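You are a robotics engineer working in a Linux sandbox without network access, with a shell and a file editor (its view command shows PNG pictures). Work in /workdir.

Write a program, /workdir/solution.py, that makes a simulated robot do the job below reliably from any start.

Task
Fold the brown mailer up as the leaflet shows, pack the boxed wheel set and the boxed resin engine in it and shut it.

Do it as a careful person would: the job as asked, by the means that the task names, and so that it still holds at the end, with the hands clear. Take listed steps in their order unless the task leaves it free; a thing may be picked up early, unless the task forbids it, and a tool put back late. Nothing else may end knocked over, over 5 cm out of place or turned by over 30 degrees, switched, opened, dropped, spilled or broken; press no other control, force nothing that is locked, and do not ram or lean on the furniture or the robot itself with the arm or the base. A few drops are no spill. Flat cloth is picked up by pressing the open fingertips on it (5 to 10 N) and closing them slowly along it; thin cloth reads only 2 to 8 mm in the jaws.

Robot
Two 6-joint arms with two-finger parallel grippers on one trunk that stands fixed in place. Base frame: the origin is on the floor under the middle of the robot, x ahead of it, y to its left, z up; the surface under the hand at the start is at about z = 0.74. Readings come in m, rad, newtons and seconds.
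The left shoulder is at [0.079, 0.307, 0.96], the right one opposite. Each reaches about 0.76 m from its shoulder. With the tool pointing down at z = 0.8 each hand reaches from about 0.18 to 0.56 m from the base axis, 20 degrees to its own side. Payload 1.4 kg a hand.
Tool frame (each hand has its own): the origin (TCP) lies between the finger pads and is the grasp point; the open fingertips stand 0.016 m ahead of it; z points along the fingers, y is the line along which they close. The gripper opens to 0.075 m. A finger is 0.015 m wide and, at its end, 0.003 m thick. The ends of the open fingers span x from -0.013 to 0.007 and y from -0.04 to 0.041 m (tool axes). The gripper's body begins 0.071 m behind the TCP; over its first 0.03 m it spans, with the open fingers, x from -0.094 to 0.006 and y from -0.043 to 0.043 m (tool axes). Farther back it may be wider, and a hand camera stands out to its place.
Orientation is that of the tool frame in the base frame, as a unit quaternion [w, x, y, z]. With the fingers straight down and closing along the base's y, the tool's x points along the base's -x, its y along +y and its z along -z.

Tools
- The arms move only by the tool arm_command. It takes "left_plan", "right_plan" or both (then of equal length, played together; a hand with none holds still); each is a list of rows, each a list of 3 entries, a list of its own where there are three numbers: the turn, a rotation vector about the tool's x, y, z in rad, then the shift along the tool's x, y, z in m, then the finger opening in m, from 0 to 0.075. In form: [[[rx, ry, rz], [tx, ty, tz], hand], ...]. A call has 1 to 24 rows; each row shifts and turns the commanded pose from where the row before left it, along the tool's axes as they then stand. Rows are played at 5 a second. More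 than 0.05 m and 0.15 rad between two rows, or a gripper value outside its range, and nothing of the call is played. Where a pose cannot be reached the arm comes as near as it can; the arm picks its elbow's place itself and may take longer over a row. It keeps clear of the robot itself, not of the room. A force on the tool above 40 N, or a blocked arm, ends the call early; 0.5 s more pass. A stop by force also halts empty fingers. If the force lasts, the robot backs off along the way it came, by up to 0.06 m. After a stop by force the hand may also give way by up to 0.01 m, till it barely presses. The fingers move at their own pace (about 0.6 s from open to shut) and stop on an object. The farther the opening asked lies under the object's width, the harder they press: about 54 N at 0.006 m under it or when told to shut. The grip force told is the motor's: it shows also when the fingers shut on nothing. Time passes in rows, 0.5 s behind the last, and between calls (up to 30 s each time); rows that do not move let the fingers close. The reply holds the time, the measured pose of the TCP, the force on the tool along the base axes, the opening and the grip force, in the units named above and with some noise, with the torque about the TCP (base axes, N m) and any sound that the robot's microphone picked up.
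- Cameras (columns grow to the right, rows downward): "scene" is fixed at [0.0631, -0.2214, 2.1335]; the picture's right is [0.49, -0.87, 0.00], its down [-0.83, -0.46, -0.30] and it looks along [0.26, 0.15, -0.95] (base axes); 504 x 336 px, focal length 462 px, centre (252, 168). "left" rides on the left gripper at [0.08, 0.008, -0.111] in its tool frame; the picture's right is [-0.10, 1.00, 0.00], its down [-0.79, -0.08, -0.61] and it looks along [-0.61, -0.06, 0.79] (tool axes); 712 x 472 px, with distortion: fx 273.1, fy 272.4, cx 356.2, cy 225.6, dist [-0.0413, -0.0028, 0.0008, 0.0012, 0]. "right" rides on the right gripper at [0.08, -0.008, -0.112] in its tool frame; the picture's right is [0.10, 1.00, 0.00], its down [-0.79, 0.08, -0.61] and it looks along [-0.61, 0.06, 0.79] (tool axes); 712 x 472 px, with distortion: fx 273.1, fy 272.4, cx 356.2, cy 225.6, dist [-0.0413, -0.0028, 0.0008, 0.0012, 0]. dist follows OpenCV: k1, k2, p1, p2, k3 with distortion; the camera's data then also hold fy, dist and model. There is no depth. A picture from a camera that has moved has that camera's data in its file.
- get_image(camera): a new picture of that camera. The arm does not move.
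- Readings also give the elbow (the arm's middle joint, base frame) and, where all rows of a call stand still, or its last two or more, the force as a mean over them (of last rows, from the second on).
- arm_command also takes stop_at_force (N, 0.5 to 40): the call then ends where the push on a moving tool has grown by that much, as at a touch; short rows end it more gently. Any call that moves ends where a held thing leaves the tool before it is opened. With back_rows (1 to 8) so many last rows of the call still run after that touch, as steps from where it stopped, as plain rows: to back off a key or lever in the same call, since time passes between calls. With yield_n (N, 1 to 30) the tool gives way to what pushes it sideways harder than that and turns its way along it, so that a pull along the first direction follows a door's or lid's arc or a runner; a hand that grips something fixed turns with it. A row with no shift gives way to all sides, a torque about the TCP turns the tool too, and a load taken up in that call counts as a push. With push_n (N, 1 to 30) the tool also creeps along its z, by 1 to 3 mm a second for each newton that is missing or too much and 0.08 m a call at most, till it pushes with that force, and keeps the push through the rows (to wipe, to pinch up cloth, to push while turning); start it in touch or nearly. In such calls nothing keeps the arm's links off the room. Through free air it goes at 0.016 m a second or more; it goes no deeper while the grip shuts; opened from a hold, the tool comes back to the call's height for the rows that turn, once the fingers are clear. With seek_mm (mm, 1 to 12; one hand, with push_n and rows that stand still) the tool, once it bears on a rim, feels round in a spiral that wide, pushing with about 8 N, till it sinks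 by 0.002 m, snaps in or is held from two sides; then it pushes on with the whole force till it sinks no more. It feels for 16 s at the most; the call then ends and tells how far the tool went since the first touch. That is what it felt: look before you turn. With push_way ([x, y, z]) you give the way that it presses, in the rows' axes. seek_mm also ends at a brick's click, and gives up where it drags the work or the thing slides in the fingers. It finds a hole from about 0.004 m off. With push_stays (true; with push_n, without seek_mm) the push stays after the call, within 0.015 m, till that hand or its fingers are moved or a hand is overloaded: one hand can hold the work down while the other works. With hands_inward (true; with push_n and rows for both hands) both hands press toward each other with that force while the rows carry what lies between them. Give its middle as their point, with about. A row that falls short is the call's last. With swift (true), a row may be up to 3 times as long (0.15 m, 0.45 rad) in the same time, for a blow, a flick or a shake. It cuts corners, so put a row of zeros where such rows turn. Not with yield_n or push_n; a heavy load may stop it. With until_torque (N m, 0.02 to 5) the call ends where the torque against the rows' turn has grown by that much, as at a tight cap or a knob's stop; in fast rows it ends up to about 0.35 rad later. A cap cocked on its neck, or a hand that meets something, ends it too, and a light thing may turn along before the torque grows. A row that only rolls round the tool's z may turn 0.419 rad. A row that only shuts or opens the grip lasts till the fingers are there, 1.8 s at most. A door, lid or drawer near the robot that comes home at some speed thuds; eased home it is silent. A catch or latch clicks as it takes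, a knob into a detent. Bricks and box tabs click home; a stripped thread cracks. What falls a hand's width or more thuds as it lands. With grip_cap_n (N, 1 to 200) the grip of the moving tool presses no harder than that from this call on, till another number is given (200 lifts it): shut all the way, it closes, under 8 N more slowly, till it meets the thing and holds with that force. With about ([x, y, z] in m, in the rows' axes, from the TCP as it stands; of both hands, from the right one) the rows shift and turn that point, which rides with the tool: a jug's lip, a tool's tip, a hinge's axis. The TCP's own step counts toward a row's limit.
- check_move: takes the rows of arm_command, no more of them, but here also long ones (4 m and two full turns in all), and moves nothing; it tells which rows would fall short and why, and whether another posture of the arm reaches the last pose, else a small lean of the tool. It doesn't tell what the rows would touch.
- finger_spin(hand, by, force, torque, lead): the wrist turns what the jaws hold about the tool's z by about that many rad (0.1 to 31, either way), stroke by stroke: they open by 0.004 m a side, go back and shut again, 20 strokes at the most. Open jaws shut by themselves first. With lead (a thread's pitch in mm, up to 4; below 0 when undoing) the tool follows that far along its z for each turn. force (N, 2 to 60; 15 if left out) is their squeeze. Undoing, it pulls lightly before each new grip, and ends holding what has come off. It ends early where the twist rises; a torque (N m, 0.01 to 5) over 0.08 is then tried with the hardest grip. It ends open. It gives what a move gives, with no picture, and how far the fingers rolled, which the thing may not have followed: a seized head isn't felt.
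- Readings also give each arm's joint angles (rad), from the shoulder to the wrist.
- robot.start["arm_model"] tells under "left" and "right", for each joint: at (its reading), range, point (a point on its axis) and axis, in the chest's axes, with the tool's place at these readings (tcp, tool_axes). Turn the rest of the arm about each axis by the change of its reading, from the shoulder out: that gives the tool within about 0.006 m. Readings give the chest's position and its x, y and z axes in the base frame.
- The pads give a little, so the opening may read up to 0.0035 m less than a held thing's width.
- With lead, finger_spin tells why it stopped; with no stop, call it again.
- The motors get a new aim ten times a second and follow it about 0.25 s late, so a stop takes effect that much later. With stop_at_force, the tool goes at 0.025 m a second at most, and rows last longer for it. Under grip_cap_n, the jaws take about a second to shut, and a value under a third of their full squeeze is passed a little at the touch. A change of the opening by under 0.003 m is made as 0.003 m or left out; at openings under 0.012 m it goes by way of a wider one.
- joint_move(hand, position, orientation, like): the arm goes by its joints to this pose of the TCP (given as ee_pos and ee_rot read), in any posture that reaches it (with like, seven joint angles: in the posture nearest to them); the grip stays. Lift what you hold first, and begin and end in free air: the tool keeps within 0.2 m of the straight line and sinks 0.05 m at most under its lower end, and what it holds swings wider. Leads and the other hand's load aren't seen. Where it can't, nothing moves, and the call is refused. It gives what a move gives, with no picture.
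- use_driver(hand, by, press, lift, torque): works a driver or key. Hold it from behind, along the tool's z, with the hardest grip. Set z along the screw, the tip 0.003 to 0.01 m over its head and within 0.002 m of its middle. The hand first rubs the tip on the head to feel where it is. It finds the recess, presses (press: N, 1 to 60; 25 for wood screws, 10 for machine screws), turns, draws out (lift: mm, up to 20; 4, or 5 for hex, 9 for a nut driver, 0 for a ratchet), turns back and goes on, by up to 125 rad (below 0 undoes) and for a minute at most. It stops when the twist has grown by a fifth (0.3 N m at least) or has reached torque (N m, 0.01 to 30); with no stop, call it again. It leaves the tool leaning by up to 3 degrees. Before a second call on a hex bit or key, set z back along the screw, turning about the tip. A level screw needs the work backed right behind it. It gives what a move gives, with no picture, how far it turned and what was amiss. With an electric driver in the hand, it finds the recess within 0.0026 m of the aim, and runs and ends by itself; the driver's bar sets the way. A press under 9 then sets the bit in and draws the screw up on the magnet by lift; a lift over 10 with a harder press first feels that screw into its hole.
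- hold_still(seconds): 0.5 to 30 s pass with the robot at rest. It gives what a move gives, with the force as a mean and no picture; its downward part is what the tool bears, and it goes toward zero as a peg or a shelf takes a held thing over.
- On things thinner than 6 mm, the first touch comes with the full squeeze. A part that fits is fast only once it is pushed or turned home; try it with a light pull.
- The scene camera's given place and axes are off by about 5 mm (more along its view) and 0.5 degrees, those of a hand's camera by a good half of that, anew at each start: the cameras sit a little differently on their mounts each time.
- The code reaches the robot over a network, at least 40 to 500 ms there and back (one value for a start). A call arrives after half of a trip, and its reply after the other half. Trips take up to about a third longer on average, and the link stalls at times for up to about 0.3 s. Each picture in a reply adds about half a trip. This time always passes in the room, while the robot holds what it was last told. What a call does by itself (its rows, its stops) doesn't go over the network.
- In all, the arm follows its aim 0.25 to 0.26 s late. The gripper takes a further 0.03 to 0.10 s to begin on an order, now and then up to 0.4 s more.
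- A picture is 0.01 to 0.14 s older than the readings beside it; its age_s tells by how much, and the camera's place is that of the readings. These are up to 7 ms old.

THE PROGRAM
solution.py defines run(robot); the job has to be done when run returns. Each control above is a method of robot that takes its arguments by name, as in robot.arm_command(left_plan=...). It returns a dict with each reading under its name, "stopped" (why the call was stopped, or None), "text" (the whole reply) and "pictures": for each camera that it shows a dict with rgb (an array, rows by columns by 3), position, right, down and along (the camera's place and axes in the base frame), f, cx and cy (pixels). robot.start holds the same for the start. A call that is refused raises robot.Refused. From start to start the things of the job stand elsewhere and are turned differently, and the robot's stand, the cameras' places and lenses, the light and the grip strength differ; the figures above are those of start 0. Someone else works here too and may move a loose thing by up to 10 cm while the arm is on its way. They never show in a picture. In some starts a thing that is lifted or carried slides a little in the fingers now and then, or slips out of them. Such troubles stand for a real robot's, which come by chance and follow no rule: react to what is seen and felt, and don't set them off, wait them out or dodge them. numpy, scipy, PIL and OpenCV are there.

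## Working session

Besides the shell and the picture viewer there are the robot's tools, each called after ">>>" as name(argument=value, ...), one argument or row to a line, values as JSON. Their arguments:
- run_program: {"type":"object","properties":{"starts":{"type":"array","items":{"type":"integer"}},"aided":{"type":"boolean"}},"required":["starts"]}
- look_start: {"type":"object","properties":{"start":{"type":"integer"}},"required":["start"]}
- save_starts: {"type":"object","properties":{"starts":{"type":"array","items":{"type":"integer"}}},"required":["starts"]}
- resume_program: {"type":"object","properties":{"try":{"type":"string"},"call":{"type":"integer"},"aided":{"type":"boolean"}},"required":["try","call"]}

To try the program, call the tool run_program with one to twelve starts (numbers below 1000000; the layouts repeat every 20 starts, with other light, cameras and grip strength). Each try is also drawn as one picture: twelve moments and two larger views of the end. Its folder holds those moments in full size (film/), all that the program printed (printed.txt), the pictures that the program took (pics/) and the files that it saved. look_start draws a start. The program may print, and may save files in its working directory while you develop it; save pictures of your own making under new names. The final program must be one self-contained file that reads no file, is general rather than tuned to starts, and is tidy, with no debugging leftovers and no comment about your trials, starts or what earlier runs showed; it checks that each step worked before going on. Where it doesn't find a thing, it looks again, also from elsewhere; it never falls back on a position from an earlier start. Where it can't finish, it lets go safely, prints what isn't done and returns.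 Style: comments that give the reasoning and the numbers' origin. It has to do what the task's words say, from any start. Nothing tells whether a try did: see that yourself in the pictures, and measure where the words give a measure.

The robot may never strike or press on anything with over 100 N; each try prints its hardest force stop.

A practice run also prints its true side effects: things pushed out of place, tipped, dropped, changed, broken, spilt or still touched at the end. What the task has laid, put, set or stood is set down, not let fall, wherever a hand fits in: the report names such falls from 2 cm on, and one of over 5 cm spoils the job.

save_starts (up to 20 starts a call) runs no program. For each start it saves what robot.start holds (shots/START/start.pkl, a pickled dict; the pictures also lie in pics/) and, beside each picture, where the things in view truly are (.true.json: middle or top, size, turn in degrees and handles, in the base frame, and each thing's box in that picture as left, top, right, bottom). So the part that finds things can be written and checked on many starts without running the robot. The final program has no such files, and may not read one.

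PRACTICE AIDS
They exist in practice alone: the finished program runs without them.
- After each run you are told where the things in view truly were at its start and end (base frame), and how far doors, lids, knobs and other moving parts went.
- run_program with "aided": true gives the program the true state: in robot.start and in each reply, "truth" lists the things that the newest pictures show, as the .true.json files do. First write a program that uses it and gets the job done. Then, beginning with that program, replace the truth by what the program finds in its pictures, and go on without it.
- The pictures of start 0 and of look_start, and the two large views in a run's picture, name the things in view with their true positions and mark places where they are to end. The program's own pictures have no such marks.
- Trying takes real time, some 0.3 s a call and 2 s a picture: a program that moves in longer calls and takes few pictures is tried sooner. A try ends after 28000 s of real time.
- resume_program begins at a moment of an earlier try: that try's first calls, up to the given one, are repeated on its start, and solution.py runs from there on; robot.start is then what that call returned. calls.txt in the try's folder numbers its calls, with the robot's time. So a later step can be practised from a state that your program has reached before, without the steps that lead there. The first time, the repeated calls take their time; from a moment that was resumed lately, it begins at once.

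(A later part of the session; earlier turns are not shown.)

View /tmp/ends_098.png

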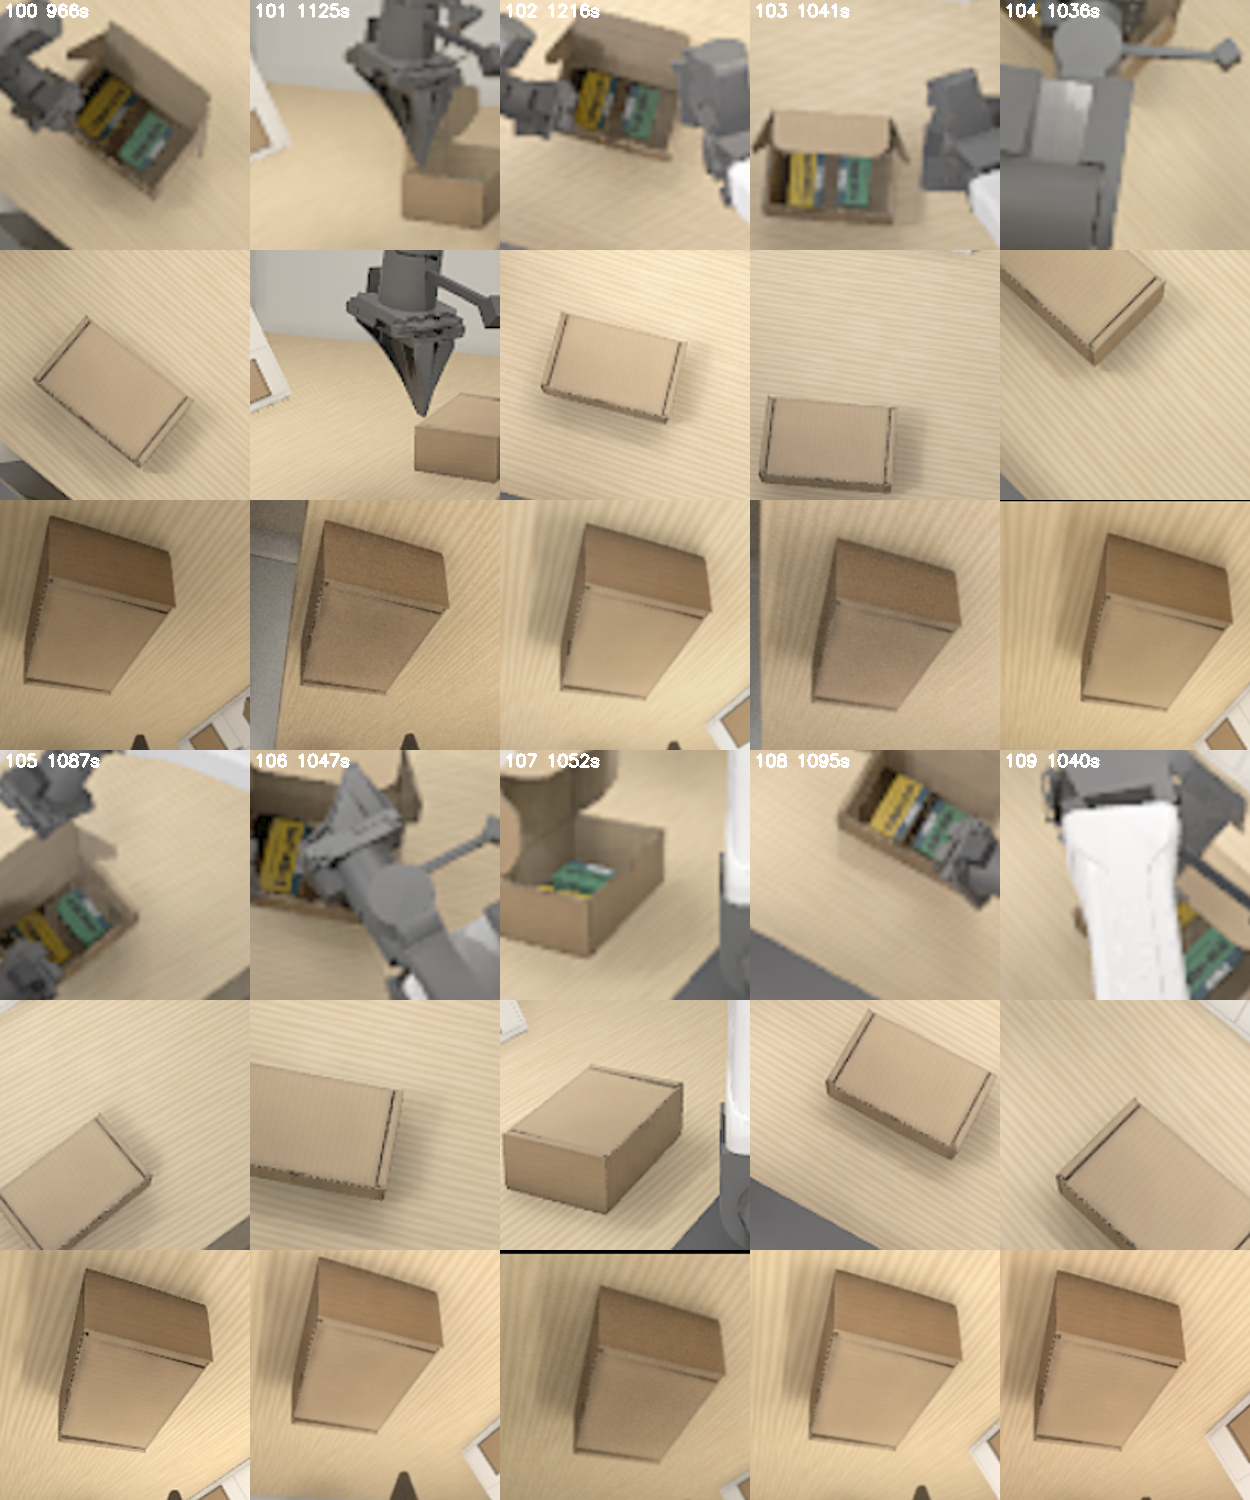

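```bash
cd /workdir && cat > dev/ends.py <<'EOF'
import sys, glob, json, numpy as np, cv2
run=sys.argv[1]
S=200
def crop(png, centre=(0.38,0,0.775), half=100):
    d=json.load(open(png[:-4]+'.json')); im=cv2.imread(png)
    c=np.array(centre)-d['position']; z=c@d['along']
    u=d['cx']+d['f']*(c@d['right'])/z; v=d['cy']+d['f']*(c@d['down'])/z
    im=cv2.copyMakeBorder(im,300,300,300,300,cv2.BORDER_CONSTANT)
    u=int(np.clip(u,0,711))+300; v=int(np.clip(v,0,471))+300
    im=im[v-half:v+half,u-half:u+half][::-1,::-1]
    return np.uint8(255*(cv2.resize(im,(S,S),interpolation=cv2.INTER_CUBIC)/255)**0.6)
tiles=[]
for r in sorted(glob.glob(f'runs/{run}_start*')):
    key=lambda f:int(f.split('/')[-1].split('_')[0])
    L,R=(sorted(glob.glob(r+f'/pics/*_{h}.png'),key=key) for h in ('left','right'))
    t=np.vstack([crop(L[-6]),crop(R[-7]),crop(L[-1])])
    cv2.putText(t,r.split('start')[1],(4,16),0,0.55,(255,255,255),2); tiles.append(t)
while len(tiles)%2: tiles.append(np.zeros_like(tiles[0]))
n=len(tiles)//2
cv2.imwrite(f'/tmp/ends_{run}.png',np.vstack([np.hstack(tiles[:n]),np.hstack(tiles[n:])]))
EOF
python3 dev/ends.py 098
```

```text
(no output)
```

View /tmp/ends_098.png

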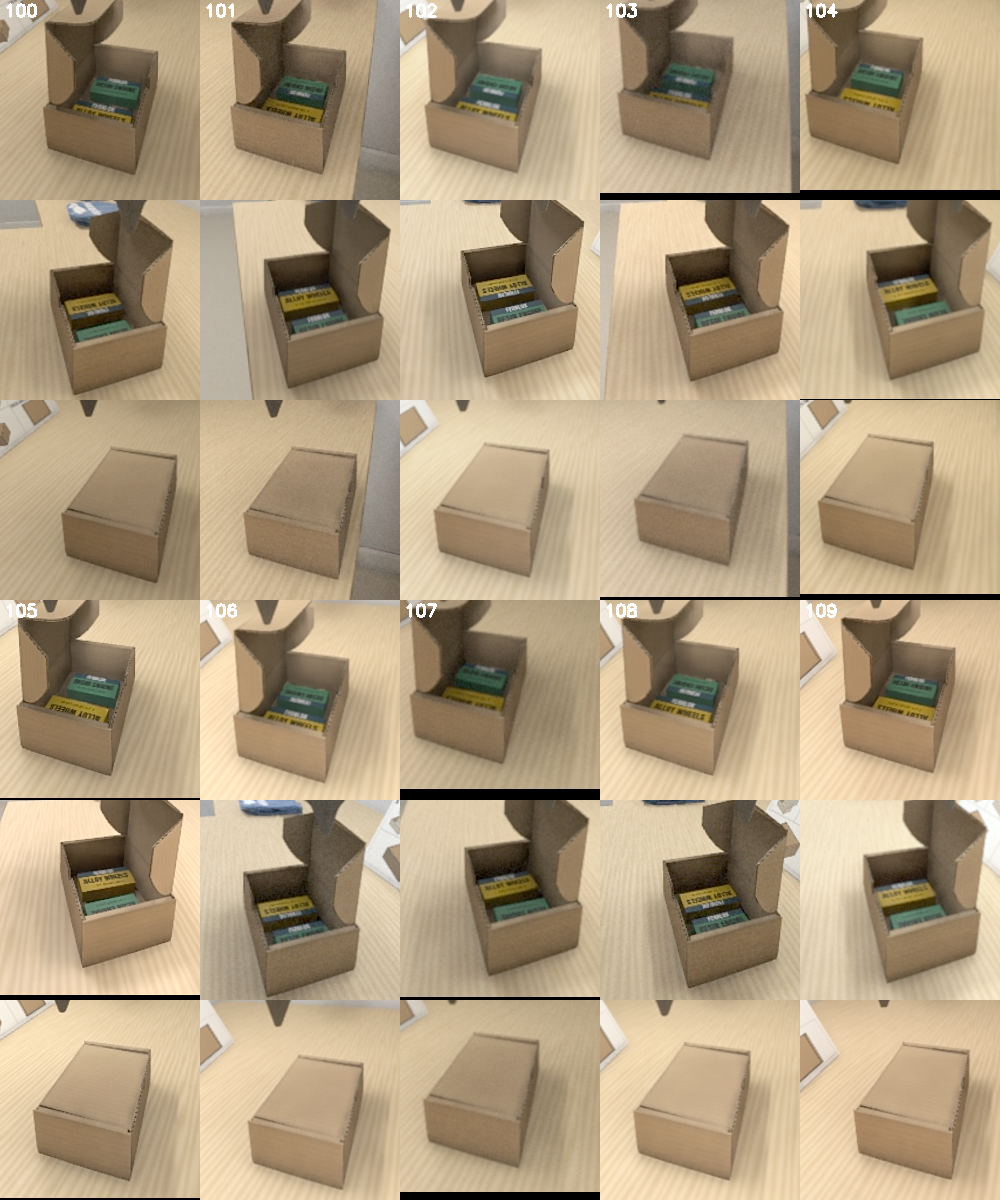

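>>> run_program(
  starts=[110,111,112,113,114,115,116,117,118,119],
  aided=false,
)

```text
start 110: the program ran to its end; ended at 1371 s after 552 calls; force stops 0; side effects: none; picture: runs/099_start110/film.png
truly, at the start (base frame, m): brown mailer middle [0.276, -0.022, 0.741], turned -89.0 degrees; boxed wheel set middle [0.388, 0.24, 0.749], turned -169.0 degrees; brown mailer inside top [0.28, -0.022, 0.743], turned -89.0 degrees; boxed resin engine middle [0.477, -0.295, 0.749], turned -16.0 degrees; brown mailer right inner wall middle [0.279, -0.216, 0.741], turned to 0.0 degrees (shut 90.0, open 0.0); brown mailer right wall top middle [0.278, -0.181, 0.741], turned to 0.0 degrees (shut 90.0, open 0.0); brown mailer right back ear middle [0.364, -0.135, 0.741], turned to 0.0 degrees (shut 90.0, open 0.0); brown mailer left outer wall middle [0.274, 0.103, 0.741], turned to -0.0 degrees (shut 90.0, open 0.0); brown mailer right outer wall middle [0.278, -0.147, 0.741], turned to -0.0 degrees (shut 90.0, open 0.0); brown mailer left wall top middle [0.274, 0.138, 0.741], turned to 0.0 degrees (shut 90.0, open 0.0); brown mailer left front ear middle [0.188, 0.092, 0.741], turned to -0.0 degrees (shut 90.0, open 0.0); brown mailer left inner wall middle [0.273, 0.172, 0.741], turned to 0.0 degrees (shut 90.0, open 0.0); brown mailer left back ear middle [0.361, 0.095, 0.741], turned to 0.0 degrees (shut 90.0, open 0.0); brown mailer right lid wing middle [0.452, -0.124, 0.741], turned to 0.0 degrees (shut 90.0, open 0.0); brown mailer front wall middle [0.188, -0.023, 0.741], turned to 0.0 degrees (shut 90.0, open 0.0); brown mailer back wall middle [0.364, -0.02, 0.741], turned to -0.0 degrees (shut 90.0, open 0.0)
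truly, at the end (base frame, m): brown mailer right wall top middle [0.382, -0.1, 0.804], turned to 92.7 degrees (shut 90.0, open 0.0); folded blue t-shirt middle [0.46, 0.703, 0.771], turned -89.0 degrees; brown mailer right outer wall middle [0.382, -0.103, 0.773], turned to 89.6 degrees (shut 90.0, open 0.0); brown mailer left wall top middle [0.374, 0.081, 0.804], turned to 92.7 degrees (shut 90.0, open 0.0); brown mailer right inner wall middle [0.382, -0.096, 0.773], turned to 86.6 degrees (shut 90.0, open 0.0); brown mailer left outer wall middle [0.374, 0.084, 0.773], turned to 89.6 degrees (shut 90.0, open 0.0); folded blue t-shirt middle [0.463, 0.707, 0.75], turned -91.0 degrees; brown mailer left inner wall middle [0.374, 0.077, 0.773], turned to 86.6 degrees (shut 90.0, open 0.0); brown mailer left lid wing middle [0.375, 0.07, 0.779], turned to 94.8 degrees (shut 90.0, open 0.0); brown mailer lid middle [0.378, -0.01, 0.802], turned to 91.2 degrees (shut 90.0, open 0.0); brown mailer front wall middle [0.321, -0.012, 0.773], turned to 89.2 degrees (shut 90.0, open 0.0)
truly, parts that move: brown mailer right inner wall turns from 90 (shut) to 0 (open) degrees: 0 at the start, 0 to 138.9 on the way, 86.6 at the end; brown mailer right wall top turns from 90 (shut) to 0 (open) degrees: 0 at the start, -1.6 to 94 on the way, 92.7 at the end; brown mailer right back ear turns from 90 (shut) to 0 (open) degrees: 0 at the start, -4.7 to 145 on the way, 89.5 at the end; brown mailer left outer wall turns from 90 (shut) to 0 (open) degrees: -0 at the start, -0 to 93.9 on the way, 89.6 at the end; brown mailer right outer wall turns from 90 (shut) to 0 (open) degrees: -0 at the start, -0.1 to 110.7 on the way, 89.6 at the end; brown mailer left wall top turns from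 90 (shut) to 0 (open) degrees: 0 at the start, -1.6 to 94.1 on the way, 92.7 at the end; brown mailer left front ear turns from 90 (shut) to 0 (open) degrees: -0 at the start, -8.7 to 115.5 on the way, 89.5 at the end; brown mailer left inner wall turns from 90 (shut) to 0 (open) degrees: 0 at the start, 0 to 135.7 on the way, 86.6 at the end
The mailer is folded, packed and shut.

start 111: the program ran to its end; ended at 1165 s after 557 calls; force stops 0; side effects: none; picture: runs/099_start111/film.png
truly, at the start (base frame, m): brown mailer middle [0.315, 0.055, 0.741], turned -100.0 degrees; boxed wheel set middle [0.482, 0.265, 0.749], turned -141.0 degrees; brown mailer inside top [0.319, 0.055, 0.743], turned -100.0 degrees; boxed resin engine middle [0.568, -0.283, 0.749], turned 60.0 degrees; brown mailer right wall top middle [0.288, -0.102, 0.741], turned to 0.0 degrees (shut 90.0, open 0.0); brown mailer right inner wall middle [0.282, -0.136, 0.741], turned to 0.0 degrees (shut 90.0, open 0.0); brown mailer right outer wall middle [0.294, -0.068, 0.741], turned to -0.0 degrees (shut 90.0, open 0.0); brown mailer right back ear middle [0.381, -0.072, 0.741], turned to 0.0 degrees (shut 90.0, open 0.0); brown mailer right front ear middle [0.21, -0.043, 0.741], turned to -0.0 degrees (shut 90.0, open 0.0); brown mailer right lid wing middle [0.469, -0.078, 0.741], turned to 0.0 degrees (shut 90.0, open 0.0); brown mailer back wall middle [0.402, 0.041, 0.741], turned to -0.0 degrees (shut 90.0, open 0.0); brown mailer front wall middle [0.228, 0.07, 0.741], turned to 0.0 degrees (shut 90.0, open 0.0); brown mailer lid middle [0.487, 0.026, 0.741], turned to -0.0 degrees (shut 90.0, open 0.0); folded blue t-shirt middle [0.56, 0.653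, 0.771], turned -89.0 degrees; folded blue t-shirt middle [0.563, 0.657, 0.75], turned -91.0 degrees; brown mailer tuck flap middle [0.568, 0.012, 0.741], turned to -0.0 degrees (shut 90.0, open 0.0)
truly, at the end (base frame, m): brown mailer right wall top middle [0.375, -0.092, 0.804], turned to 92.7 degrees (shut 90.0, open 0.0); brown mailer left wall top middle [0.368, 0.088, 0.804], turned to 92.8 degrees (shut 90.0, open 0.0); brown mailer right outer wall middle [0.375, -0.096, 0.773], turned to 89.6 degrees (shut 90.0, open 0.0); brown mailer right inner wall middle [0.375, -0.089, 0.773], turned to 86.7 degrees (shut 90.0, open 0.0); brown mailer left outer wall middle [0.368, 0.091, 0.773], turned to 89.6 degrees (shut 90.0, open 0.0); brown mailer left inner wall middle [0.368, 0.084, 0.773], turned to 86.6 degrees (shut 90.0, open 0.0); brown mailer left lid wing middle [0.369, 0.078, 0.779], turned to 94.2 degrees (shut 90.0, open 0.0); folded blue t-shirt middle [0.56, 0.653, 0.771], turned -89.0 degrees; folded blue t-shirt middle [0.563, 0.657, 0.75], turned -91.0 degrees; brown mailer lid middle [0.372, -0.002, 0.802], turned to 91.2 degrees (shut 90.0, open 0.0); brown mailer front wall middle [0.315, -0.005, 0.773], turned to 89.2 degrees (shut 90.0, open 0.0)
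truly, parts that move: brown mailer right wall top turns from 90 (shut) to 0 (open) degrees: 0 at the start, -1.4 to 94 on the way, 92.7 at the end; brown mailer right inner wall turns from 90 (shut) to 0 (open) degrees: 0 at the start, -0.1 to 137.2 on the way, 86.7 at the end; brown mailer right outer wall turns from 90 (shut) to 0 (open) degrees: -0 at the start, -1.2 to 110.6 on the way, 89.6 at the end; brown mailer right back ear turns from 90 (shut) to 0 (open) degrees: 0 at the start, -5.5 to 145.4 on the way, 89.5 at the end; brown mailer right front ear turns from 90 (shut) to 0 (open) degrees: -0 at the start, -4.1 to 148.6 on the way, 89.5 at the end; brown mailer right lid wing turns from 90 (shut) to 0 (open) degrees: 0 at the start, -2 to 164.6 on the way, 93.6 at the end; brown mailer back wall turns from 90 (shut) to 0 (open) degrees: -0 at the start, -0 to 93.3 on the way, 91.2 at the end; brown mailer front wall turns from 90 (shut) to 0 (open) degrees: 0 at the start, 0 to 136.8 on the way, 89.2 at the end
The mailer is folded, packed and shut.

start 112: the program ran to its end; ended at 1236 s after 559 calls; force stops 0; side effects: none; picture: runs/099_start112/film.png
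truly, at the start (base frame, m): brown mailer middle [0.316, 0.052, 0.741], turned -81.0 degrees; boxed wheel set middle [0.509, 0.297, 0.749], turned 158.0 degrees; brown mailer inside top [0.32, 0.053, 0.743], turned -81.0 degrees; boxed resin engine middle [0.502, -0.194, 0.749], turned -144.0 degrees; brown mailer left back ear middle [0.384, 0.179, 0.741], turned to 0.0 degrees (shut 90.0, open 0.0); brown mailer left inner wall middle [0.286, 0.244, 0.741], turned to 0.0 degrees (shut 90.0, open 0.0); brown mailer left wall top middle [0.291, 0.21, 0.741], turned to 0.0 degrees (shut 90.0, open 0.0); brown mailer left lid wing middle [0.472, 0.184, 0.741], turned to 0.0 degrees (shut 90.0, open 0.0); brown mailer left outer wall middle [0.297, 0.176, 0.741], turned to -0.0 degrees (shut 90.0, open 0.0); brown mailer left front ear middle [0.213, 0.152, 0.741], turned to -0.0 degrees (shut 90.0, open 0.0); brown mailer back wall middle [0.403, 0.066, 0.741], turned to -0.0 degrees (shut 90.0, open 0.0); brown mailer lid middle [0.489, 0.08, 0.741], turned to -0.0 degrees (shut 90.0, open 0.0); brown mailer tuck flap middle [0.57, 0.093, 0.741], turned to -0.0 degrees (shut 90.0, open 0.0); brown mailer front wall middle [0.23, 0.038, 0.741], turned to 0.0 degrees (shut 90.0, open 0.0); brown mailer right inner wall middle [0.347, -0.139, 0.741], turned to 0.0 degrees (shut 90.0, open 0.0); brown mailer right lid wing middle [0.506, -0.024, 0.741], turned to 0.0 degrees (shut 90.0, open 0.0)
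truly, at the end (base frame, m): brown mailer right wall top middle [0.385, -0.097, 0.804], turned to 92.7 degrees (shut 90.0, open 0.0); brown mailer right outer wall middle [0.385, -0.1, 0.773], turned to 89.6 degrees (shut 90.0, open 0.0); brown mailer left wall top middle [0.379, 0.084, 0.804], turned to 92.7 degrees (shut 90.0, open 0.0); brown mailer right inner wall middle [0.385, -0.093, 0.773], turned to 86.7 degrees (shut 90.0, open 0.0); brown mailer left outer wall middle [0.379, 0.087, 0.773], turned to 89.6 degrees (shut 90.0, open 0.0); brown mailer left inner wall middle [0.379, 0.08, 0.773], turned to 86.6 degrees (shut 90.0, open 0.0); brown mailer left lid wing middle [0.38, 0.074, 0.779], turned to 92.8 degrees (shut 90.0, open 0.0); folded blue t-shirt middle [0.56, 0.703, 0.771], turned -89.0 degrees; folded blue t-shirt middle [0.563, 0.707, 0.75], turned -91.0 degrees; brown mailer lid middle [0.382, -0.006, 0.802], turned to 91.2 degrees (shut 90.0, open 0.0); brown mailer front wall middle [0.325, -0.008, 0.773], turned to 89.2 degrees (shut 90.0, open 0.0)
truly, parts that move: brown mailer left back ear turns from 90 (shut) to 0 (open) degrees: 0 at the start, -9.5 to 115.2 on the way, 89.5 at the end; brown mailer left inner wall turns from 90 (shut) to 0 (open) degrees: 0 at the start, -0.1 to 133.5 on the way, 86.6 at the end; brown mailer left wall top turns from 90 (shut) to 0 (open) degrees: 0 at the start, -1.4 to 94.1 on the way, 92.7 at the end; brown mailer left lid wing turns from 90 (shut) to 0 (open) degrees: 0 at the start, -25.1 to 163.4 on the way, 92.8 at the end; brown mailer left outer wall turns from 90 (shut) to 0 (open) degrees: -0 at the start, -0.1 to 94.4 on the way, 89.6 at the end; brown mailer left front ear turns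 from 90 (shut) to 0 (open) degrees: -0 at the start, -4.6 to 116 on the way, 89.5 at the end; brown mailer back wall turns from 90 (shut) to 0 (open) degrees: -0 at the start, -0.1 to 93.8 on the way, 91.2 at the end; brown mailer lid turns from 90 (shut) to 0 (open) degrees: -0 at the start, -11.4 to 91.2 on the way, 91.2 at the end
The mailer is folded, packed and shut.

start 113: the program ran to its end; ended at 1160 s after 547 calls; force stops 0; side effects: none; picture: runs/099_start113/film.png
truly, at the start (base frame, m): brown mailer middle [0.336, 0.039, 0.741], turned -87.0 degrees; boxed wheel set middle [0.502, 0.267, 0.749], turned 129.0 degrees; brown mailer inside top [0.34, 0.039, 0.743], turned -87.0 degrees; boxed resin engine middle [0.51, -0.259, 0.749], turned -137.0 degrees; brown mailer right outer wall middle [0.343, -0.086, 0.741], turned to -0.0 degrees (shut 90.0, open 0.0); brown mailer right wall top middle [0.344, -0.12, 0.741], turned to 0.0 degrees (shut 90.0, open 0.0); brown mailer right front ear middle [0.256, -0.08, 0.741], turned to -0.0 degrees (shut 90.0, open 0.0); brown mailer right inner wall middle [0.346, -0.155, 0.741], turned to 0.0 degrees (shut 90.0, open 0.0); brown mailer right back ear middle [0.429, -0.071, 0.741], turned to 0.0 degrees (shut 90.0, open 0.0); brown mailer front wall middle [0.248, 0.035, 0.741], turned to 0.0 degrees (shut 90.0, open 0.0); brown mailer back wall middle [0.424, 0.044, 0.741], turned to -0.0 degrees (shut 90.0, open 0.0); brown mailer right lid wing middle [0.516, -0.057, 0.741], turned to 0.0 degrees (shut 90.0, open 0.0); brown mailer lid middle [0.51, 0.048, 0.741], turned to -0.0 degrees (shut 90.0, open 0.0); brown mailer left front ear middle [0.243, 0.149, 0.741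], turned to -0.0 degrees (shut 90.0, open 0.0); brown mailer left outer wall middle [0.329, 0.164, 0.741], turned to -0.0 degrees (shut 90.0, open 0.0); brown mailer left back ear middle [0.416, 0.159, 0.741], turned to 0.0 degrees (shut 90.0, open 0.0)
truly, at the end (base frame, m): brown mailer right wall top middle [0.371, -0.1, 0.804], turned to 92.7 degrees (shut 90.0, open 0.0); brown mailer right outer wall middle [0.371, -0.103, 0.773], turned to 89.6 degrees (shut 90.0, open 0.0); brown mailer right inner wall middle [0.371, -0.096, 0.773], turned to 86.7 degrees (shut 90.0, open 0.0); brown mailer left wall top middle [0.366, 0.08, 0.804], turned to 92.7 degrees (shut 90.0, open 0.0); brown mailer left outer wall middle [0.366, 0.084, 0.773], turned to 89.6 degrees (shut 90.0, open 0.0); brown mailer left inner wall middle [0.366, 0.077, 0.773], turned to 86.6 degrees (shut 90.0, open 0.0); brown mailer left lid wing middle [0.367, 0.071, 0.779], turned to 92.8 degrees (shut 90.0, open 0.0); folded blue t-shirt middle [0.56, 0.703, 0.771], turned -89.0 degrees; folded blue t-shirt middle [0.563, 0.707, 0.75], turned -91.0 degrees; brown mailer lid middle [0.369, -0.01, 0.802], turned to 91.2 degrees (shut 90.0, open 0.0); brown mailer front wall middle [0.311, -0.012, 0.773], turned to 89.2 degrees (shut 90.0, open 0.0)
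truly, parts that move: brown mailer right outer wall turns from 90 (shut) to 0 (open) degrees: -0 at the start, -2.3 to 110.6 on the way, 89.6 at the end; brown mailer right wall top turns from 90 (shut) to 0 (open) degrees: 0 at the start, -1.4 to 94 on the way, 92.7 at the end; brown mailer right front ear turns from 90 (shut) to 0 (open) degrees: -0 at the start, -4.5 to 149 on the way, 89.5 at the end; brown mailer right inner wall turns from 90 (shut) to 0 (open) degrees: 0 at the start, -0.1 to 138.7 on the way, 86.7 at the end; brown mailer right back ear turns from 90 (shut) to 0 (open) degrees: 0 at the start, -5.7 to 145.9 on the way, 89.5 at the end; brown mailer front wall turns from 90 (shut) to 0 (open) degrees: 0 at the start, 0 to 137 on the way, 89.2 at the end; brown mailer back wall turns from 90 (shut) to 0 (open) degrees: -0 at the start, -0.1 to 93.5 on the way, 91.2 at the end; brown mailer right lid wing turns from 90 (shut) to 0 (open) degrees: 0 at the start, -0.3 to 162.5 on the way, 90.7 at the end
The mailer is folded, packed and shut.

start 114: the program ran to its end; ended at 1340 s after 567 calls; force stops 0; side effects: none; picture: runs/099_start114/film.png
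truly, at the start (base frame, m): brown mailer middle [0.253, -0.026, 0.741], turned -116.0 degrees; boxed wheel set middle [0.446, 0.226, 0.749], turned -135.0 degrees; brown mailer inside top [0.256, -0.028, 0.743], turned -116.0 degrees; boxed resin engine middle [0.469, -0.28, 0.749], turned -44.0 degrees; brown mailer left outer wall middle [0.308, 0.086, 0.741], turned to -0.0 degrees (shut 90.0, open 0.0); brown mailer left front ear middle [0.226, 0.115, 0.741], turned to -0.0 degrees (shut 90.0, open 0.0); brown mailer left wall top middle [0.323, 0.117, 0.741], turned to 0.0 degrees (shut 90.0, open 0.0); brown mailer front wall middle [0.174, 0.012, 0.741], turned to 0.0 degrees (shut 90.0, open 0.0); brown mailer left inner wall middle [0.339, 0.148, 0.741], turned to 0.0 degrees (shut 90.0, open 0.0); brown mailer left back ear middle [0.381, 0.038, 0.741], turned to 0.0 degrees (shut 90.0, open 0.0); brown mailer back wall middle [0.332, -0.065, 0.741], turned to -0.0 degrees (shut 90.0, open 0.0); brown mailer left lid wing middle [0.456, -0.009, 0.741], turned to 0.0 degrees (shut 90.0, open 0.0); brown mailer right outer wall middle [0.197, -0.138, 0.741], turned to -0.0 degrees (shut 90.0, open 0.0); brown mailer lid middle [0.409, -0.104, 0.741], turned to -0.0 degrees (shut 90.0, open 0.0); brown mailer right back ear middle [0.279, -0.168, 0.741], turned to 0.0 degrees (shut 90.0, open 0.0); brown mailer right wall top middle [0.182, -0.17, 0.741], turned to 0.0 degrees (shut 90.0, open 0.0)
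truly, at the end (base frame, m): brown mailer middle [0.374, -0.003, 0.741], turned -87.0 degrees; brown mailer right wall top middle [0.379, -0.093, 0.804], turned to 92.7 degrees (shut 90.0, open 0.0); folded blue t-shirt middle [0.46, 0.703, 0.771], turned -89.0 degrees; brown mailer right outer wall middle [0.379, -0.096, 0.773], turned to 89.6 degrees (shut 90.0, open 0.0); brown mailer left wall top middle [0.368, 0.087, 0.804], turned to 92.8 degrees (shut 90.0, open 0.0); brown mailer right lid wing middle [0.378, -0.084, 0.782], turned to 92.4 degrees (shut 90.0, open 0.0); brown mailer left outer wall middle [0.368, 0.09, 0.773], turned to 89.6 degrees (shut 90.0, open 0.0); folded blue t-shirt middle [0.463, 0.707, 0.75], turned -91.0 degrees; brown mailer left lid wing middle [0.369, 0.077, 0.782], turned to 93.3 degrees (shut 90.0, open 0.0); brown mailer lid middle [0.374, -0.003, 0.805], turned to 88.1 degrees (shut 90.0, open 0.0); brown mailer tuck flap middle [0.32, -0.006, 0.778], turned to 91.5 degrees (shut 90.0, open 0.0); brown mailer front wall middle [0.317, -0.006, 0.773], turned to 89.2 degrees (shut 90.0, open 0.0)
truly, parts that move: brown mailer left outer wall turns from 90 (shut) to 0 (open) degrees: -0 at the start, -0.2 to 92.2 on the way, 89.6 at the end; brown mailer left front ear turns from 90 (shut) to 0 (open) degrees: -0 at the start, -5 to 115.9 on the way, 89.5 at the end; brown mailer left wall top turns from 90 (shut) to 0 (open) degrees: 0 at the start, -1.4 to 94 on the way, 92.8 at the end; brown mailer front wall turns from 90 (shut) to 0 (open) degrees: 0 at the start, 0 to 137.3 on the way, 89.2 at the end; brown mailer left inner wall turns from 90 (shut) to 0 (open) degrees: 0 at the start, 0 to 131.9 on the way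, 86.6 at the end; brown mailer left back ear turns from 90 (shut) to 0 (open) degrees: 0 at the start, -9.9 to 114.3 on the way, 89.5 at the end; brown mailer back wall turns from 90 (shut) to 0 (open) degrees: -0 at the start, -0.1 to 91.4 on the way, 91.2 at the end; brown mailer left lid wing turns from 90 (shut) to 0 (open) degrees: 0 at the start, -25.9 to 163.3 on the way, 93.3 at the end
The mailer is folded, packed and shut.

start 115: the program ran to its end; ended at 1176 s after 563 calls; force stops 0; side effects: none; picture: runs/099_start115/film.png
truly, at the start (base frame, m): brown mailer middle [0.307, 0.154, 0.741], turned -110.0 degrees; boxed wheel set middle [0.502, 0.341, 0.749], turned 119.0 degrees; brown mailer inside top [0.311, 0.152, 0.743], turned -110.0 degrees; boxed resin engine middle [0.457, -0.259, 0.749], turned 113.0 degrees; folded blue t-shirt middle [0.51, 0.753, 0.771], turned -89.0 degrees; brown mailer left inner wall middle [0.372, 0.336, 0.741], turned to 0.0 degrees (shut 90.0, open 0.0); brown mailer left front ear middle [0.264, 0.291, 0.741], turned to -0.0 degrees (shut 90.0, open 0.0); folded blue t-shirt middle [0.513, 0.757, 0.75], turned -91.0 degrees; brown mailer left wall top middle [0.361, 0.304, 0.741], turned to 0.0 degrees (shut 90.0, open 0.0); brown mailer left outer wall middle [0.349, 0.271, 0.741], turned to -0.0 degrees (shut 90.0, open 0.0); brown mailer right inner wall middle [0.242, -0.029, 0.741], turned to 0.0 degrees (shut 90.0, open 0.0)
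truly, at the end (base frame, m): brown mailer right wall top middle [0.386, -0.1, 0.804], turned to 92.5 degrees (shut 90.0, open 0.0); brown mailer right outer wall middle [0.386, -0.103, 0.773], turned to 89.6 degrees (shut 90.0, open 0.0); brown mailer left wall top middle [0.385, 0.081, 0.804], turned to 93.3 degrees (shut 90.0, open 0.0); brown mailer right inner wall middle [0.386, -0.096, 0.773], turned to 86.8 degrees (shut 90.0, open 0.0); brown mailer left outer wall middle [0.385, 0.084, 0.773], turned to 89.6 degrees (shut 90.0, open 0.0); brown mailer left inner wall middle [0.385, 0.077, 0.773], turned to 86.1 degrees (shut 90.0, open 0.0); brown mailer left lid wing middle [0.386, 0.071, 0.779], turned to 92.7 degrees (shut 90.0, open 0.0); folded blue t-shirt middle [0.51, 0.753, 0.771], turned -89.0 degrees; brown mailer lid middle [0.386, -0.01, 0.802], turned to 91.2 degrees (shut 90.0, open 0.0); folded blue t-shirt middle [0.513, 0.757, 0.75], turned -91.0 degrees; brown mailer front wall middle [0.328, -0.01, 0.773], turned to 89.2 degrees (shut 90.0, open 0.0)
truly, parts that move: brown mailer left inner wall turns from 90 (shut) to 0 (open) degrees: 0 at the start, 0 to 130.9 on the way, 86.1 at the end; brown mailer left front ear turns from 90 (shut) to 0 (open) degrees: -0 at the start, -4.9 to 116.3 on the way, 89.5 at the end; brown mailer left wall top turns from 90 (shut) to 0 (open) degrees: 0 at the start, -1.3 to 94.9 on the way, 93.3 at the end; brown mailer left outer wall turns from 90 (shut) to 0 (open) degrees: -0 at the start, -0.1 to 94.3 on the way, 89.6 at the end; brown mailer right inner wall turns from 90 (shut) to 0 (open) degrees: 0 at the start, 0 to 138.5 on the way, 86.8 at the end; brown mailer front wall turns from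 90 (shut) to 0 (open) degrees: 0 at the start, 0 to 137.2 on the way, 89.2 at the end; brown mailer back wall turns from 90 (shut) to 0 (open) degrees: -0 at the start, -0 to 93.8 on the way, 91.2 at the end; brown mailer left back ear turns from 90 (shut) to 0 (open) degrees: 0 at the start, -9.5 to 114.8 on the way, 89.5 at the end
The mailer is folded, packed and shut.

start 116: the program ran to its end; ended at 1185 s after 554 calls; force stops 0; side effects: none; picture: runs/099_start116/film.png
truly, at the start (base frame, m): brown mailer middle [0.39, -0.045, 0.741], turned -90.0 degrees; boxed wheel set middle [0.571, 0.188, 0.749], turned -130.0 degrees; brown mailer inside top [0.394, -0.045, 0.743], turned -90.0 degrees; boxed resin engine middle [0.573, -0.282, 0.749], turned -49.0 degrees; brown mailer right inner wall middle [0.39, -0.24, 0.741], turned to 0.0 degrees (shut 90.0, open 0.0); brown mailer left inner wall middle [0.389, 0.149, 0.741], turned to 0.0 degrees (shut 90.0, open 0.0); folded blue t-shirt middle [0.56, 0.653, 0.771], turned -89.0 degrees; folded blue t-shirt middle [0.563, 0.657, 0.75], turned -91.0 degrees; brown mailer left wall top middle [0.389, 0.114, 0.741], turned to 0.0 degrees (shut 90.0, open 0.0); brown mailer right wall top middle [0.39, -0.205, 0.741], turned to 0.0 degrees (shut 90.0, open 0.0); brown mailer left front ear middle [0.303, 0.069, 0.741], turned to -0.0 degrees (shut 90.0, open 0.0); brown mailer left outer wall middle [0.389, 0.08, 0.741], turned to -0.0 degrees (shut 90.0, open 0.0); brown mailer right outer wall middle [0.39, -0.17, 0.741], turned to -0.0 degrees (shut 90.0, open 0.0); brown mailer right front ear middle [0.303, -0.161, 0.741], turned to -0.0 degrees (shut 90.0, open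 0.0)
truly, at the end (base frame, m): brown mailer right wall top middle [0.372, -0.096, 0.804], turned to 92.7 degrees (shut 90.0, open 0.0); brown mailer right outer wall middle [0.372, -0.1, 0.773], turned to 89.6 degrees (shut 90.0, open 0.0); brown mailer left wall top middle [0.37, 0.084, 0.804], turned to 92.7 degrees (shut 90.0, open 0.0); brown mailer right inner wall middle [0.372, -0.093, 0.773], turned to 86.6 degrees (shut 90.0, open 0.0); brown mailer left outer wall middle [0.37, 0.087, 0.773], turned to 89.6 degrees (shut 90.0, open 0.0); brown mailer left inner wall middle [0.37, 0.08, 0.773], turned to 86.7 degrees (shut 90.0, open 0.0); brown mailer left lid wing middle [0.371, 0.075, 0.779], turned to 92.3 degrees (shut 90.0, open 0.0); folded blue t-shirt middle [0.56, 0.653, 0.771], turned -89.0 degrees; folded blue t-shirt middle [0.563, 0.657, 0.75], turned -91.0 degrees; brown mailer lid middle [0.371, -0.006, 0.802], turned to 91.2 degrees (shut 90.0, open 0.0); brown mailer front wall middle [0.314, -0.007, 0.773], turned to 89.2 degrees (shut 90.0, open 0.0)
truly, parts that move: brown mailer right inner wall turns from 90 (shut) to 0 (open) degrees: 0 at the start, 0 to 139.3 on the way, 86.6 at the end; brown mailer left inner wall turns from 90 (shut) to 0 (open) degrees: 0 at the start, 0 to 132.8 on the way, 86.7 at the end; brown mailer left wall top turns from 90 (shut) to 0 (open) degrees: 0 at the start, -1.4 to 94.1 on the way, 92.7 at the end; brown mailer right wall top turns from 90 (shut) to 0 (open) degrees: 0 at the start, -1.3 to 94 on the way, 92.7 at the end; brown mailer left front ear turns from 90 (shut) to 0 (open) degrees: -0 at the start, -6.1 to 115.8 on the way, 89.5 at the end; brown mailer left outer wall turns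 from 90 (shut) to 0 (open) degrees: -0 at the start, -0.1 to 94.7 on the way, 89.6 at the end; brown mailer right outer wall turns from 90 (shut) to 0 (open) degrees: -0 at the start, -0.2 to 110.3 on the way, 89.6 at the end; brown mailer right front ear turns from 90 (shut) to 0 (open) degrees: -0 at the start, -6.1 to 148.1 on the way, 89.5 at the end
The mailer is folded, packed and shut.

start 117: the program ran to its end; ended at 1215 s after 581 calls; force stops 0; side effects: none; picture: runs/099_start117/film.png
truly, at the start (base frame, m): brown mailer middle [0.312, 0.01, 0.741], turned -78.0 degrees; boxed wheel set middle [0.518, 0.26, 0.749], turned 20.0 degrees; brown mailer inside top [0.316, 0.011, 0.743], turned -78.0 degrees; boxed resin engine middle [0.52, -0.241, 0.749], turned -103.0 degrees; brown mailer left inner wall middle [0.273, 0.2, 0.741], turned to 0.0 degrees (shut 90.0, open 0.0); folded blue t-shirt middle [0.51, 0.653, 0.771], turned -89.0 degrees; brown mailer left wall top middle [0.28, 0.167, 0.741], turned to 0.0 degrees (shut 90.0, open 0.0); folded blue t-shirt middle [0.513, 0.657, 0.75], turned -91.0 degrees; brown mailer right inner wall middle [0.352, -0.18, 0.741], turned to 0.0 degrees (shut 90.0, open 0.0); brown mailer left outer wall middle [0.287, 0.133, 0.741], turned to -0.0 degrees (shut 90.0, open 0.0); brown mailer left back ear middle [0.374, 0.14, 0.741], turned to 0.0 degrees (shut 90.0, open 0.0); brown mailer right wall top middle [0.345, -0.146, 0.741], turned to 0.0 degrees (shut 90.0, open 0.0); brown mailer left front ear middle [0.204, 0.105, 0.741], turned to -0.0 degrees (shut 90.0, open 0.0); brown mailer left lid wing middle [0.462, 0.149, 0.741], turned to 0.0 degrees (shut 90.0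, open 0.0)
truly, at the end (base frame, m): folded blue t-shirt middle [0.51, 0.653, 0.771], turned -89.0 degrees; brown mailer right wall top middle [0.362, -0.088, 0.804], turned to 92.6 degrees (shut 90.0, open 0.0); brown mailer left wall top middle [0.362, 0.093, 0.804], turned to 93.3 degrees (shut 90.0, open 0.0); brown mailer right outer wall middle [0.361, -0.091, 0.773], turned to 89.6 degrees (shut 90.0, open 0.0); folded blue t-shirt middle [0.513, 0.657, 0.75], turned -91.0 degrees; brown mailer left outer wall middle [0.362, 0.096, 0.773], turned to 89.6 degrees (shut 90.0, open 0.0); brown mailer right inner wall middle [0.362, -0.084, 0.773], turned to 86.7 degrees (shut 90.0, open 0.0); brown mailer left inner wall middle [0.362, 0.089, 0.773], turned to 86.0 degrees (shut 90.0, open 0.0); brown mailer left lid wing middle [0.363, 0.083, 0.779], turned to 92.8 degrees (shut 90.0, open 0.0); brown mailer lid middle [0.362, 0.003, 0.802], turned to 91.2 degrees (shut 90.0, open 0.0)
truly, parts that move: brown mailer left inner wall turns from 90 (shut) to 0 (open) degrees: 0 at the start, 0 to 132.2 on the way, 86 at the end; brown mailer left wall top turns from 90 (shut) to 0 (open) degrees: 0 at the start, -1.3 to 94.9 on the way, 93.3 at the end; brown mailer right inner wall turns from 90 (shut) to 0 (open) degrees: 0 at the start, 0 to 136.7 on the way, 86.7 at the end; brown mailer left outer wall turns from 90 (shut) to 0 (open) degrees: -0 at the start, -0.2 to 92.9 on the way, 89.6 at the end; brown mailer left back ear turns from 90 (shut) to 0 (open) degrees: 0 at the start, -10.1 to 120.5 on the way, 89.5 at the end; brown mailer right wall top turns from 90 (shut) to 0 (open) degrees: 0 at the start, -1.3 to 94 on the way, 92.6 at the end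; brown mailer left front ear turns from 90 (shut) to 0 (open) degrees: -0 at the start, -3.9 to 116.1 on the way, 89.5 at the end; brown mailer left lid wing turns from 90 (shut) to 0 (open) degrees: 0 at the start, -30.9 to 163.5 on the way, 92.8 at the end
The mailer is folded, packed and shut.

start 118: the program ran to its end; ended at 1121 s after 541 calls; force stops 0; side effects: none; picture: runs/099_start118/film.png
truly, at the start (base frame, m): brown mailer middle [0.283, 0.05, 0.741], turned -65.0 degrees; boxed wheel set middle [0.396, 0.325, 0.749], turned -56.0 degrees; brown mailer inside top [0.287, 0.052, 0.743], turned -65.0 degrees; boxed resin engine middle [0.437, -0.251, 0.749], turned -59.0 degrees; brown mailer right front ear middle [0.252, -0.09, 0.741], turned to -0.0 degrees (shut 90.0, open 0.0); brown mailer right outer wall middle [0.335, -0.063, 0.741], turned to -0.0 degrees (shut 90.0, open 0.0); brown mailer right wall top middle [0.35, -0.095, 0.741], turned to 0.0 degrees (shut 90.0, open 0.0); brown mailer front wall middle [0.203, 0.014, 0.741], turned to 0.0 degrees (shut 90.0, open 0.0); brown mailer right inner wall middle [0.364, -0.126, 0.741], turned to 0.0 degrees (shut 90.0, open 0.0); brown mailer right back ear middle [0.41, -0.018, 0.741], turned to 0.0 degrees (shut 90.0, open 0.0); brown mailer back wall middle [0.363, 0.087, 0.741], turned to -0.0 degrees (shut 90.0, open 0.0); brown mailer left front ear middle [0.157, 0.119, 0.741], turned to -0.0 degrees (shut 90.0, open 0.0); brown mailer left outer wall middle [0.231, 0.164, 0.741], turned to -0.0 degrees (shut 90.0, open 0.0); brown mailer right lid wing middle [0.486, 0.027, 0.741], turned to 0.0 degrees (shut 90.0, open 0.0); brown mailer lid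 middle [0.442, 0.123, 0.741], turned to -0.0 degrees (shut 90.0, open 0.0); brown mailer left back ear middle [0.314, 0.191, 0.741], turned to 0.0 degrees (shut 90.0, open 0.0)
truly, at the end (base frame, m): brown mailer middle [0.378, -0.005, 0.741], turned -89.0 degrees; brown mailer right wall top middle [0.38, -0.095, 0.804], turned to 92.6 degrees (shut 90.0, open 0.0); folded blue t-shirt middle [0.46, 0.703, 0.771], turned -89.0 degrees; brown mailer right outer wall middle [0.38, -0.098, 0.773], turned to 89.6 degrees (shut 90.0, open 0.0); brown mailer left wall top middle [0.376, 0.085, 0.804], turned to 92.7 degrees (shut 90.0, open 0.0); brown mailer right inner wall middle [0.38, -0.091, 0.773], turned to 86.7 degrees (shut 90.0, open 0.0); brown mailer left outer wall middle [0.376, 0.089, 0.773], turned to 89.6 degrees (shut 90.0, open 0.0); folded blue t-shirt middle [0.463, 0.707, 0.75], turned -91.0 degrees; brown mailer left inner wall middle [0.376, 0.081, 0.773], turned to 86.6 degrees (shut 90.0, open 0.0); brown mailer left lid wing middle [0.377, 0.076, 0.779], turned to 91.9 degrees (shut 90.0, open 0.0); brown mailer lid middle [0.378, -0.005, 0.802], turned to 91.2 degrees (shut 90.0, open 0.0); brown mailer front wall middle [0.321, -0.006, 0.773], turned to 89.2 degrees (shut 90.0, open 0.0)
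truly, parts that move: brown mailer right front ear turns from 90 (shut) to 0 (open) degrees: -0 at the start, -1.6 to 149 on the way, 89.5 at the end; brown mailer right outer wall turns from 90 (shut) to 0 (open) degrees: -0 at the start, -0.3 to 110.9 on the way, 89.6 at the end; brown mailer right wall top turns from 90 (shut) to 0 (open) degrees: 0 at the start, -1.3 to 94 on the way, 92.6 at the end; brown mailer front wall turns from 90 (shut) to 0 (open) degrees: 0 at the start, 0 to 135.2 on the way, 89.2 at the end; brown mailer right inner wall turns from 90 (shut) to 0 (open) degrees: 0 at the start, 0 to 138.9 on the way, 86.7 at the end; brown mailer right back ear turns from 90 (shut) to 0 (open) degrees: 0 at the start, -5.8 to 147.9 on the way, 89.5 at the end; brown mailer back wall turns from 90 (shut) to 0 (open) degrees: -0 at the start, -0 to 93.4 on the way, 91.2 at the end; brown mailer left front ear turns from 90 (shut) to 0 (open) degrees: -0 at the start, -1.6 to 115.3 on the way, 89.5 at the end
The mailer is folded, packed and shut.

start 119: the program ran to its end; ended at 1139 s after 557 calls; force stops 0; side effects: none; picture: runs/099_start119/film.png
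truly, at the start (base frame, m): brown mailer middle [0.299, -0.094, 0.741], turned -103.0 degrees; boxed wheel set middle [0.475, 0.149, 0.749], turned 132.0 degrees; brown mailer inside top [0.303, -0.095, 0.743], turned -103.0 degrees; boxed resin engine middle [0.44, -0.417, 0.749], turned 96.0 degrees; brown mailer right back ear middle [0.357, -0.226, 0.741], turned to 0.0 degrees (shut 90.0, open 0.0); brown mailer right wall top middle [0.263, -0.25, 0.741], turned to 0.0 degrees (shut 90.0, open 0.0); brown mailer right lid wing middle [0.445, -0.237, 0.741], turned to 0.0 degrees (shut 90.0, open 0.0); brown mailer right inner wall middle [0.255, -0.283, 0.741], turned to 0.0 degrees (shut 90.0, open 0.0); brown mailer right outer wall middle [0.271, -0.216, 0.741], turned to -0.0 degrees (shut 90.0, open 0.0); brown mailer back wall middle [0.385, -0.115, 0.741], turned to -0.0 degrees (shut 90.0, open 0.0); brown mailer lid middle [0.469, -0.134, 0.741], turned to -0.0 degrees (shut 90.0, open 0.0); brown mailer right front ear middle [0.189, -0.186, 0.741], turned to -0.0 degrees (shut 90.0, open 0.0); folded blue t-shirt middle [0.51, 0.553, 0.771], turned -89.0 degrees; brown mailer tuck flap middle [0.55, -0.153, 0.741], turned to -0.0 degrees (shut 90.0, open 0.0); brown mailer front wall middle [0.214, -0.074, 0.741], turned to 0.0 degrees (shut 90.0, open 0.0); folded blue t-shirt middle [0.513, 0.557, 0.75], turned -91.0 degrees
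truly, at the end (base frame, m): folded blue t-shirt middle [0.51, 0.553, 0.771], turned -89.0 degrees; folded blue t-shirt middle [0.513, 0.557, 0.75], turned -91.0 degrees; brown mailer right wall top middle [0.377, -0.095, 0.804], turned to 92.7 degrees (shut 90.0, open 0.0); brown mailer left wall top middle [0.369, 0.085, 0.804], turned to 92.7 degrees (shut 90.0, open 0.0); brown mailer right outer wall middle [0.377, -0.098, 0.773], turned to 89.6 degrees (shut 90.0, open 0.0); brown mailer right inner wall middle [0.377, -0.091, 0.773], turned to 86.7 degrees (shut 90.0, open 0.0); brown mailer right lid wing middle [0.377, -0.086, 0.78], turned to 93.0 degrees (shut 90.0, open 0.0); brown mailer left outer wall middle [0.369, 0.089, 0.773], turned to 89.6 degrees (shut 90.0, open 0.0); brown mailer left inner wall middle [0.37, 0.081, 0.773], turned to 86.6 degrees (shut 90.0, open 0.0); brown mailer left lid wing middle [0.37, 0.075, 0.781], turned to 94.6 degrees (shut 90.0, open 0.0); brown mailer lid middle [0.373, -0.005, 0.804], turned to 89.7 degrees (shut 90.0, open 0.0); brown mailer tuck flap middle [0.32, -0.007, 0.775], turned to 91.1 degrees (shut 90.0, open 0.0); brown mailer front wall middle [0.316, -0.007, 0.773], turned to 89.3 degrees (shut 90.0, open 0.0)
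truly, parts that move: brown mailer right back ear turns from 90 (shut) to 0 (open) degrees: 0 at the start, -5.5 to 144.1 on the way, 89.5 at the end; brown mailer right wall top turns from 90 (shut) to 0 (open) degrees: 0 at the start, -1.5 to 94 on the way, 92.7 at the end; brown mailer right lid wing turns from 90 (shut) to 0 (open) degrees: 0 at the start, 0 to 164.6 on the way, 93 at the end; brown mailer right inner wall turns from 90 (shut) to 0 (open) degrees: 0 at the start, 0 to 138 on the way, 86.7 at the end; brown mailer right outer wall turns from 90 (shut) to 0 (open) degrees: -0 at the start, -0.1 to 110.1 on the way, 89.6 at the end; brown mailer back wall turns from 90 (shut) to 0 (open) degrees: -0 at the start, -0.3 to 92.9 on the way, 91.1 at the end; brown mailer lid turns from 90 (shut) to 0 (open) degrees: -0 at the start, -12.2 to 91.3 on the way, 89.7 at the end; brown mailer right front ear turns from 90 (shut) to 0 (open) degrees: -0 at the start, -5.9 to 148.4 on the way, 89.5 at the end
The mailer is folded, packed and shut.
```

```bash
cd /workdir; python3 dev/ends.py 099; for s in 114 119 118; do tail -14 runs/099_start$s/calls.txt | tr '\n' ';'; echo; ls runs/099_start$s/pics | grep png | tail -8 | tr '\n' ' '; echo; done
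python3 - <<'EOF'
import glob, cv2, numpy as np, json
rows=[]
for s in (114,119,118):
    key=lambda f:int(f.split('/')[-1].split('_')[0])
    fs=sorted(glob.glob(f'/workdir/runs/099_start{s}/pics/*.png'),key=key)[-4:]
    row=[]
    for f in fs:
        d=json.load(open(f[:-4]+'.json')); im=cv2.imread(f)
        c=np.array((0.36,0,0.79))-d['position']; z=c@d['along']
        u=d['cx']+d['f']*(c@d['right'])/z; v=d['cy']+d['f']*(c@d['down'])/z
        half=int(min(230,0.13*d['f']/z))
        im=cv2.copyMakeBorder(im,300,300,300,300,cv2.BORDER_CONSTANT); u=int(u)+300; v=int(v)+300
        row.append(np.uint8(255*(cv2.resize(im[v-half:v+half,u-half:u+half][::-1,::-1],(380,380),interpolation=cv2.INTER_CUBIC)/255)**0.8))
    rows.append(np.hstack(row))
cv2.imwrite('/tmp/lid_end.png',np.vstack(rows))
EOF
```

```text
554 1315.9 s arm_command;555 1318.5 s arm_command;556 1318.9 s get_image;557 1319.4 s get_image;558 1322.4 s arm_command;559 1323.6 s arm_command;560 1324.9 s arm_command;561 1326.2 s arm_command;562 1329.8 s arm_command;563 1332.7 s arm_command;564 1335.6 s arm_command;565 1335.9 s get_image;566 1336.4 s get_image;567 1339.5 s arm_command;
601_left.png 602_right.png 608_left.png 609_right.png 615_left.png 616_right.png 625_left.png 626_right.png 
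544 1119.3 s arm_command;545 1121.7 s arm_command;546 1121.7 s get_image;547 1121.8 s get_image;548 1124.5 s arm_command;549 1126.0 s arm_command;550 1126.9 s arm_command;551 1127.9 s arm_command;552 1131.2 s arm_command;553 1133.8 s arm_command;554 1136.4 s arm_command;555 1136.5 s get_image;556 1136.5 s get_image;557 1139.3 s arm_command;
590_left.png 591_right.png 597_left.png 598_right.png 605_left.png 606_right.png 614_left.png 615_right.png 
528 1101.3 s arm_command;529 1103.7 s arm_command;530 1103.8 s get_image;531 1103.8 s get_image;532 1106.4 s arm_command;533 1107.4 s arm_command;534 1108.4 s arm_command;535 1109.3 s arm_command;536 1112.7 s arm_command;537 1115.3 s arm_command;538 1117.9 s arm_command;539 1117.9 s get_image;540 1118.0 s get_image;541 1120.9 s arm_command;
574_left.png 575_right.png 581_left.png 582_right.png 588_left.png 589_right.png 597_left.png 598_right.png 
```

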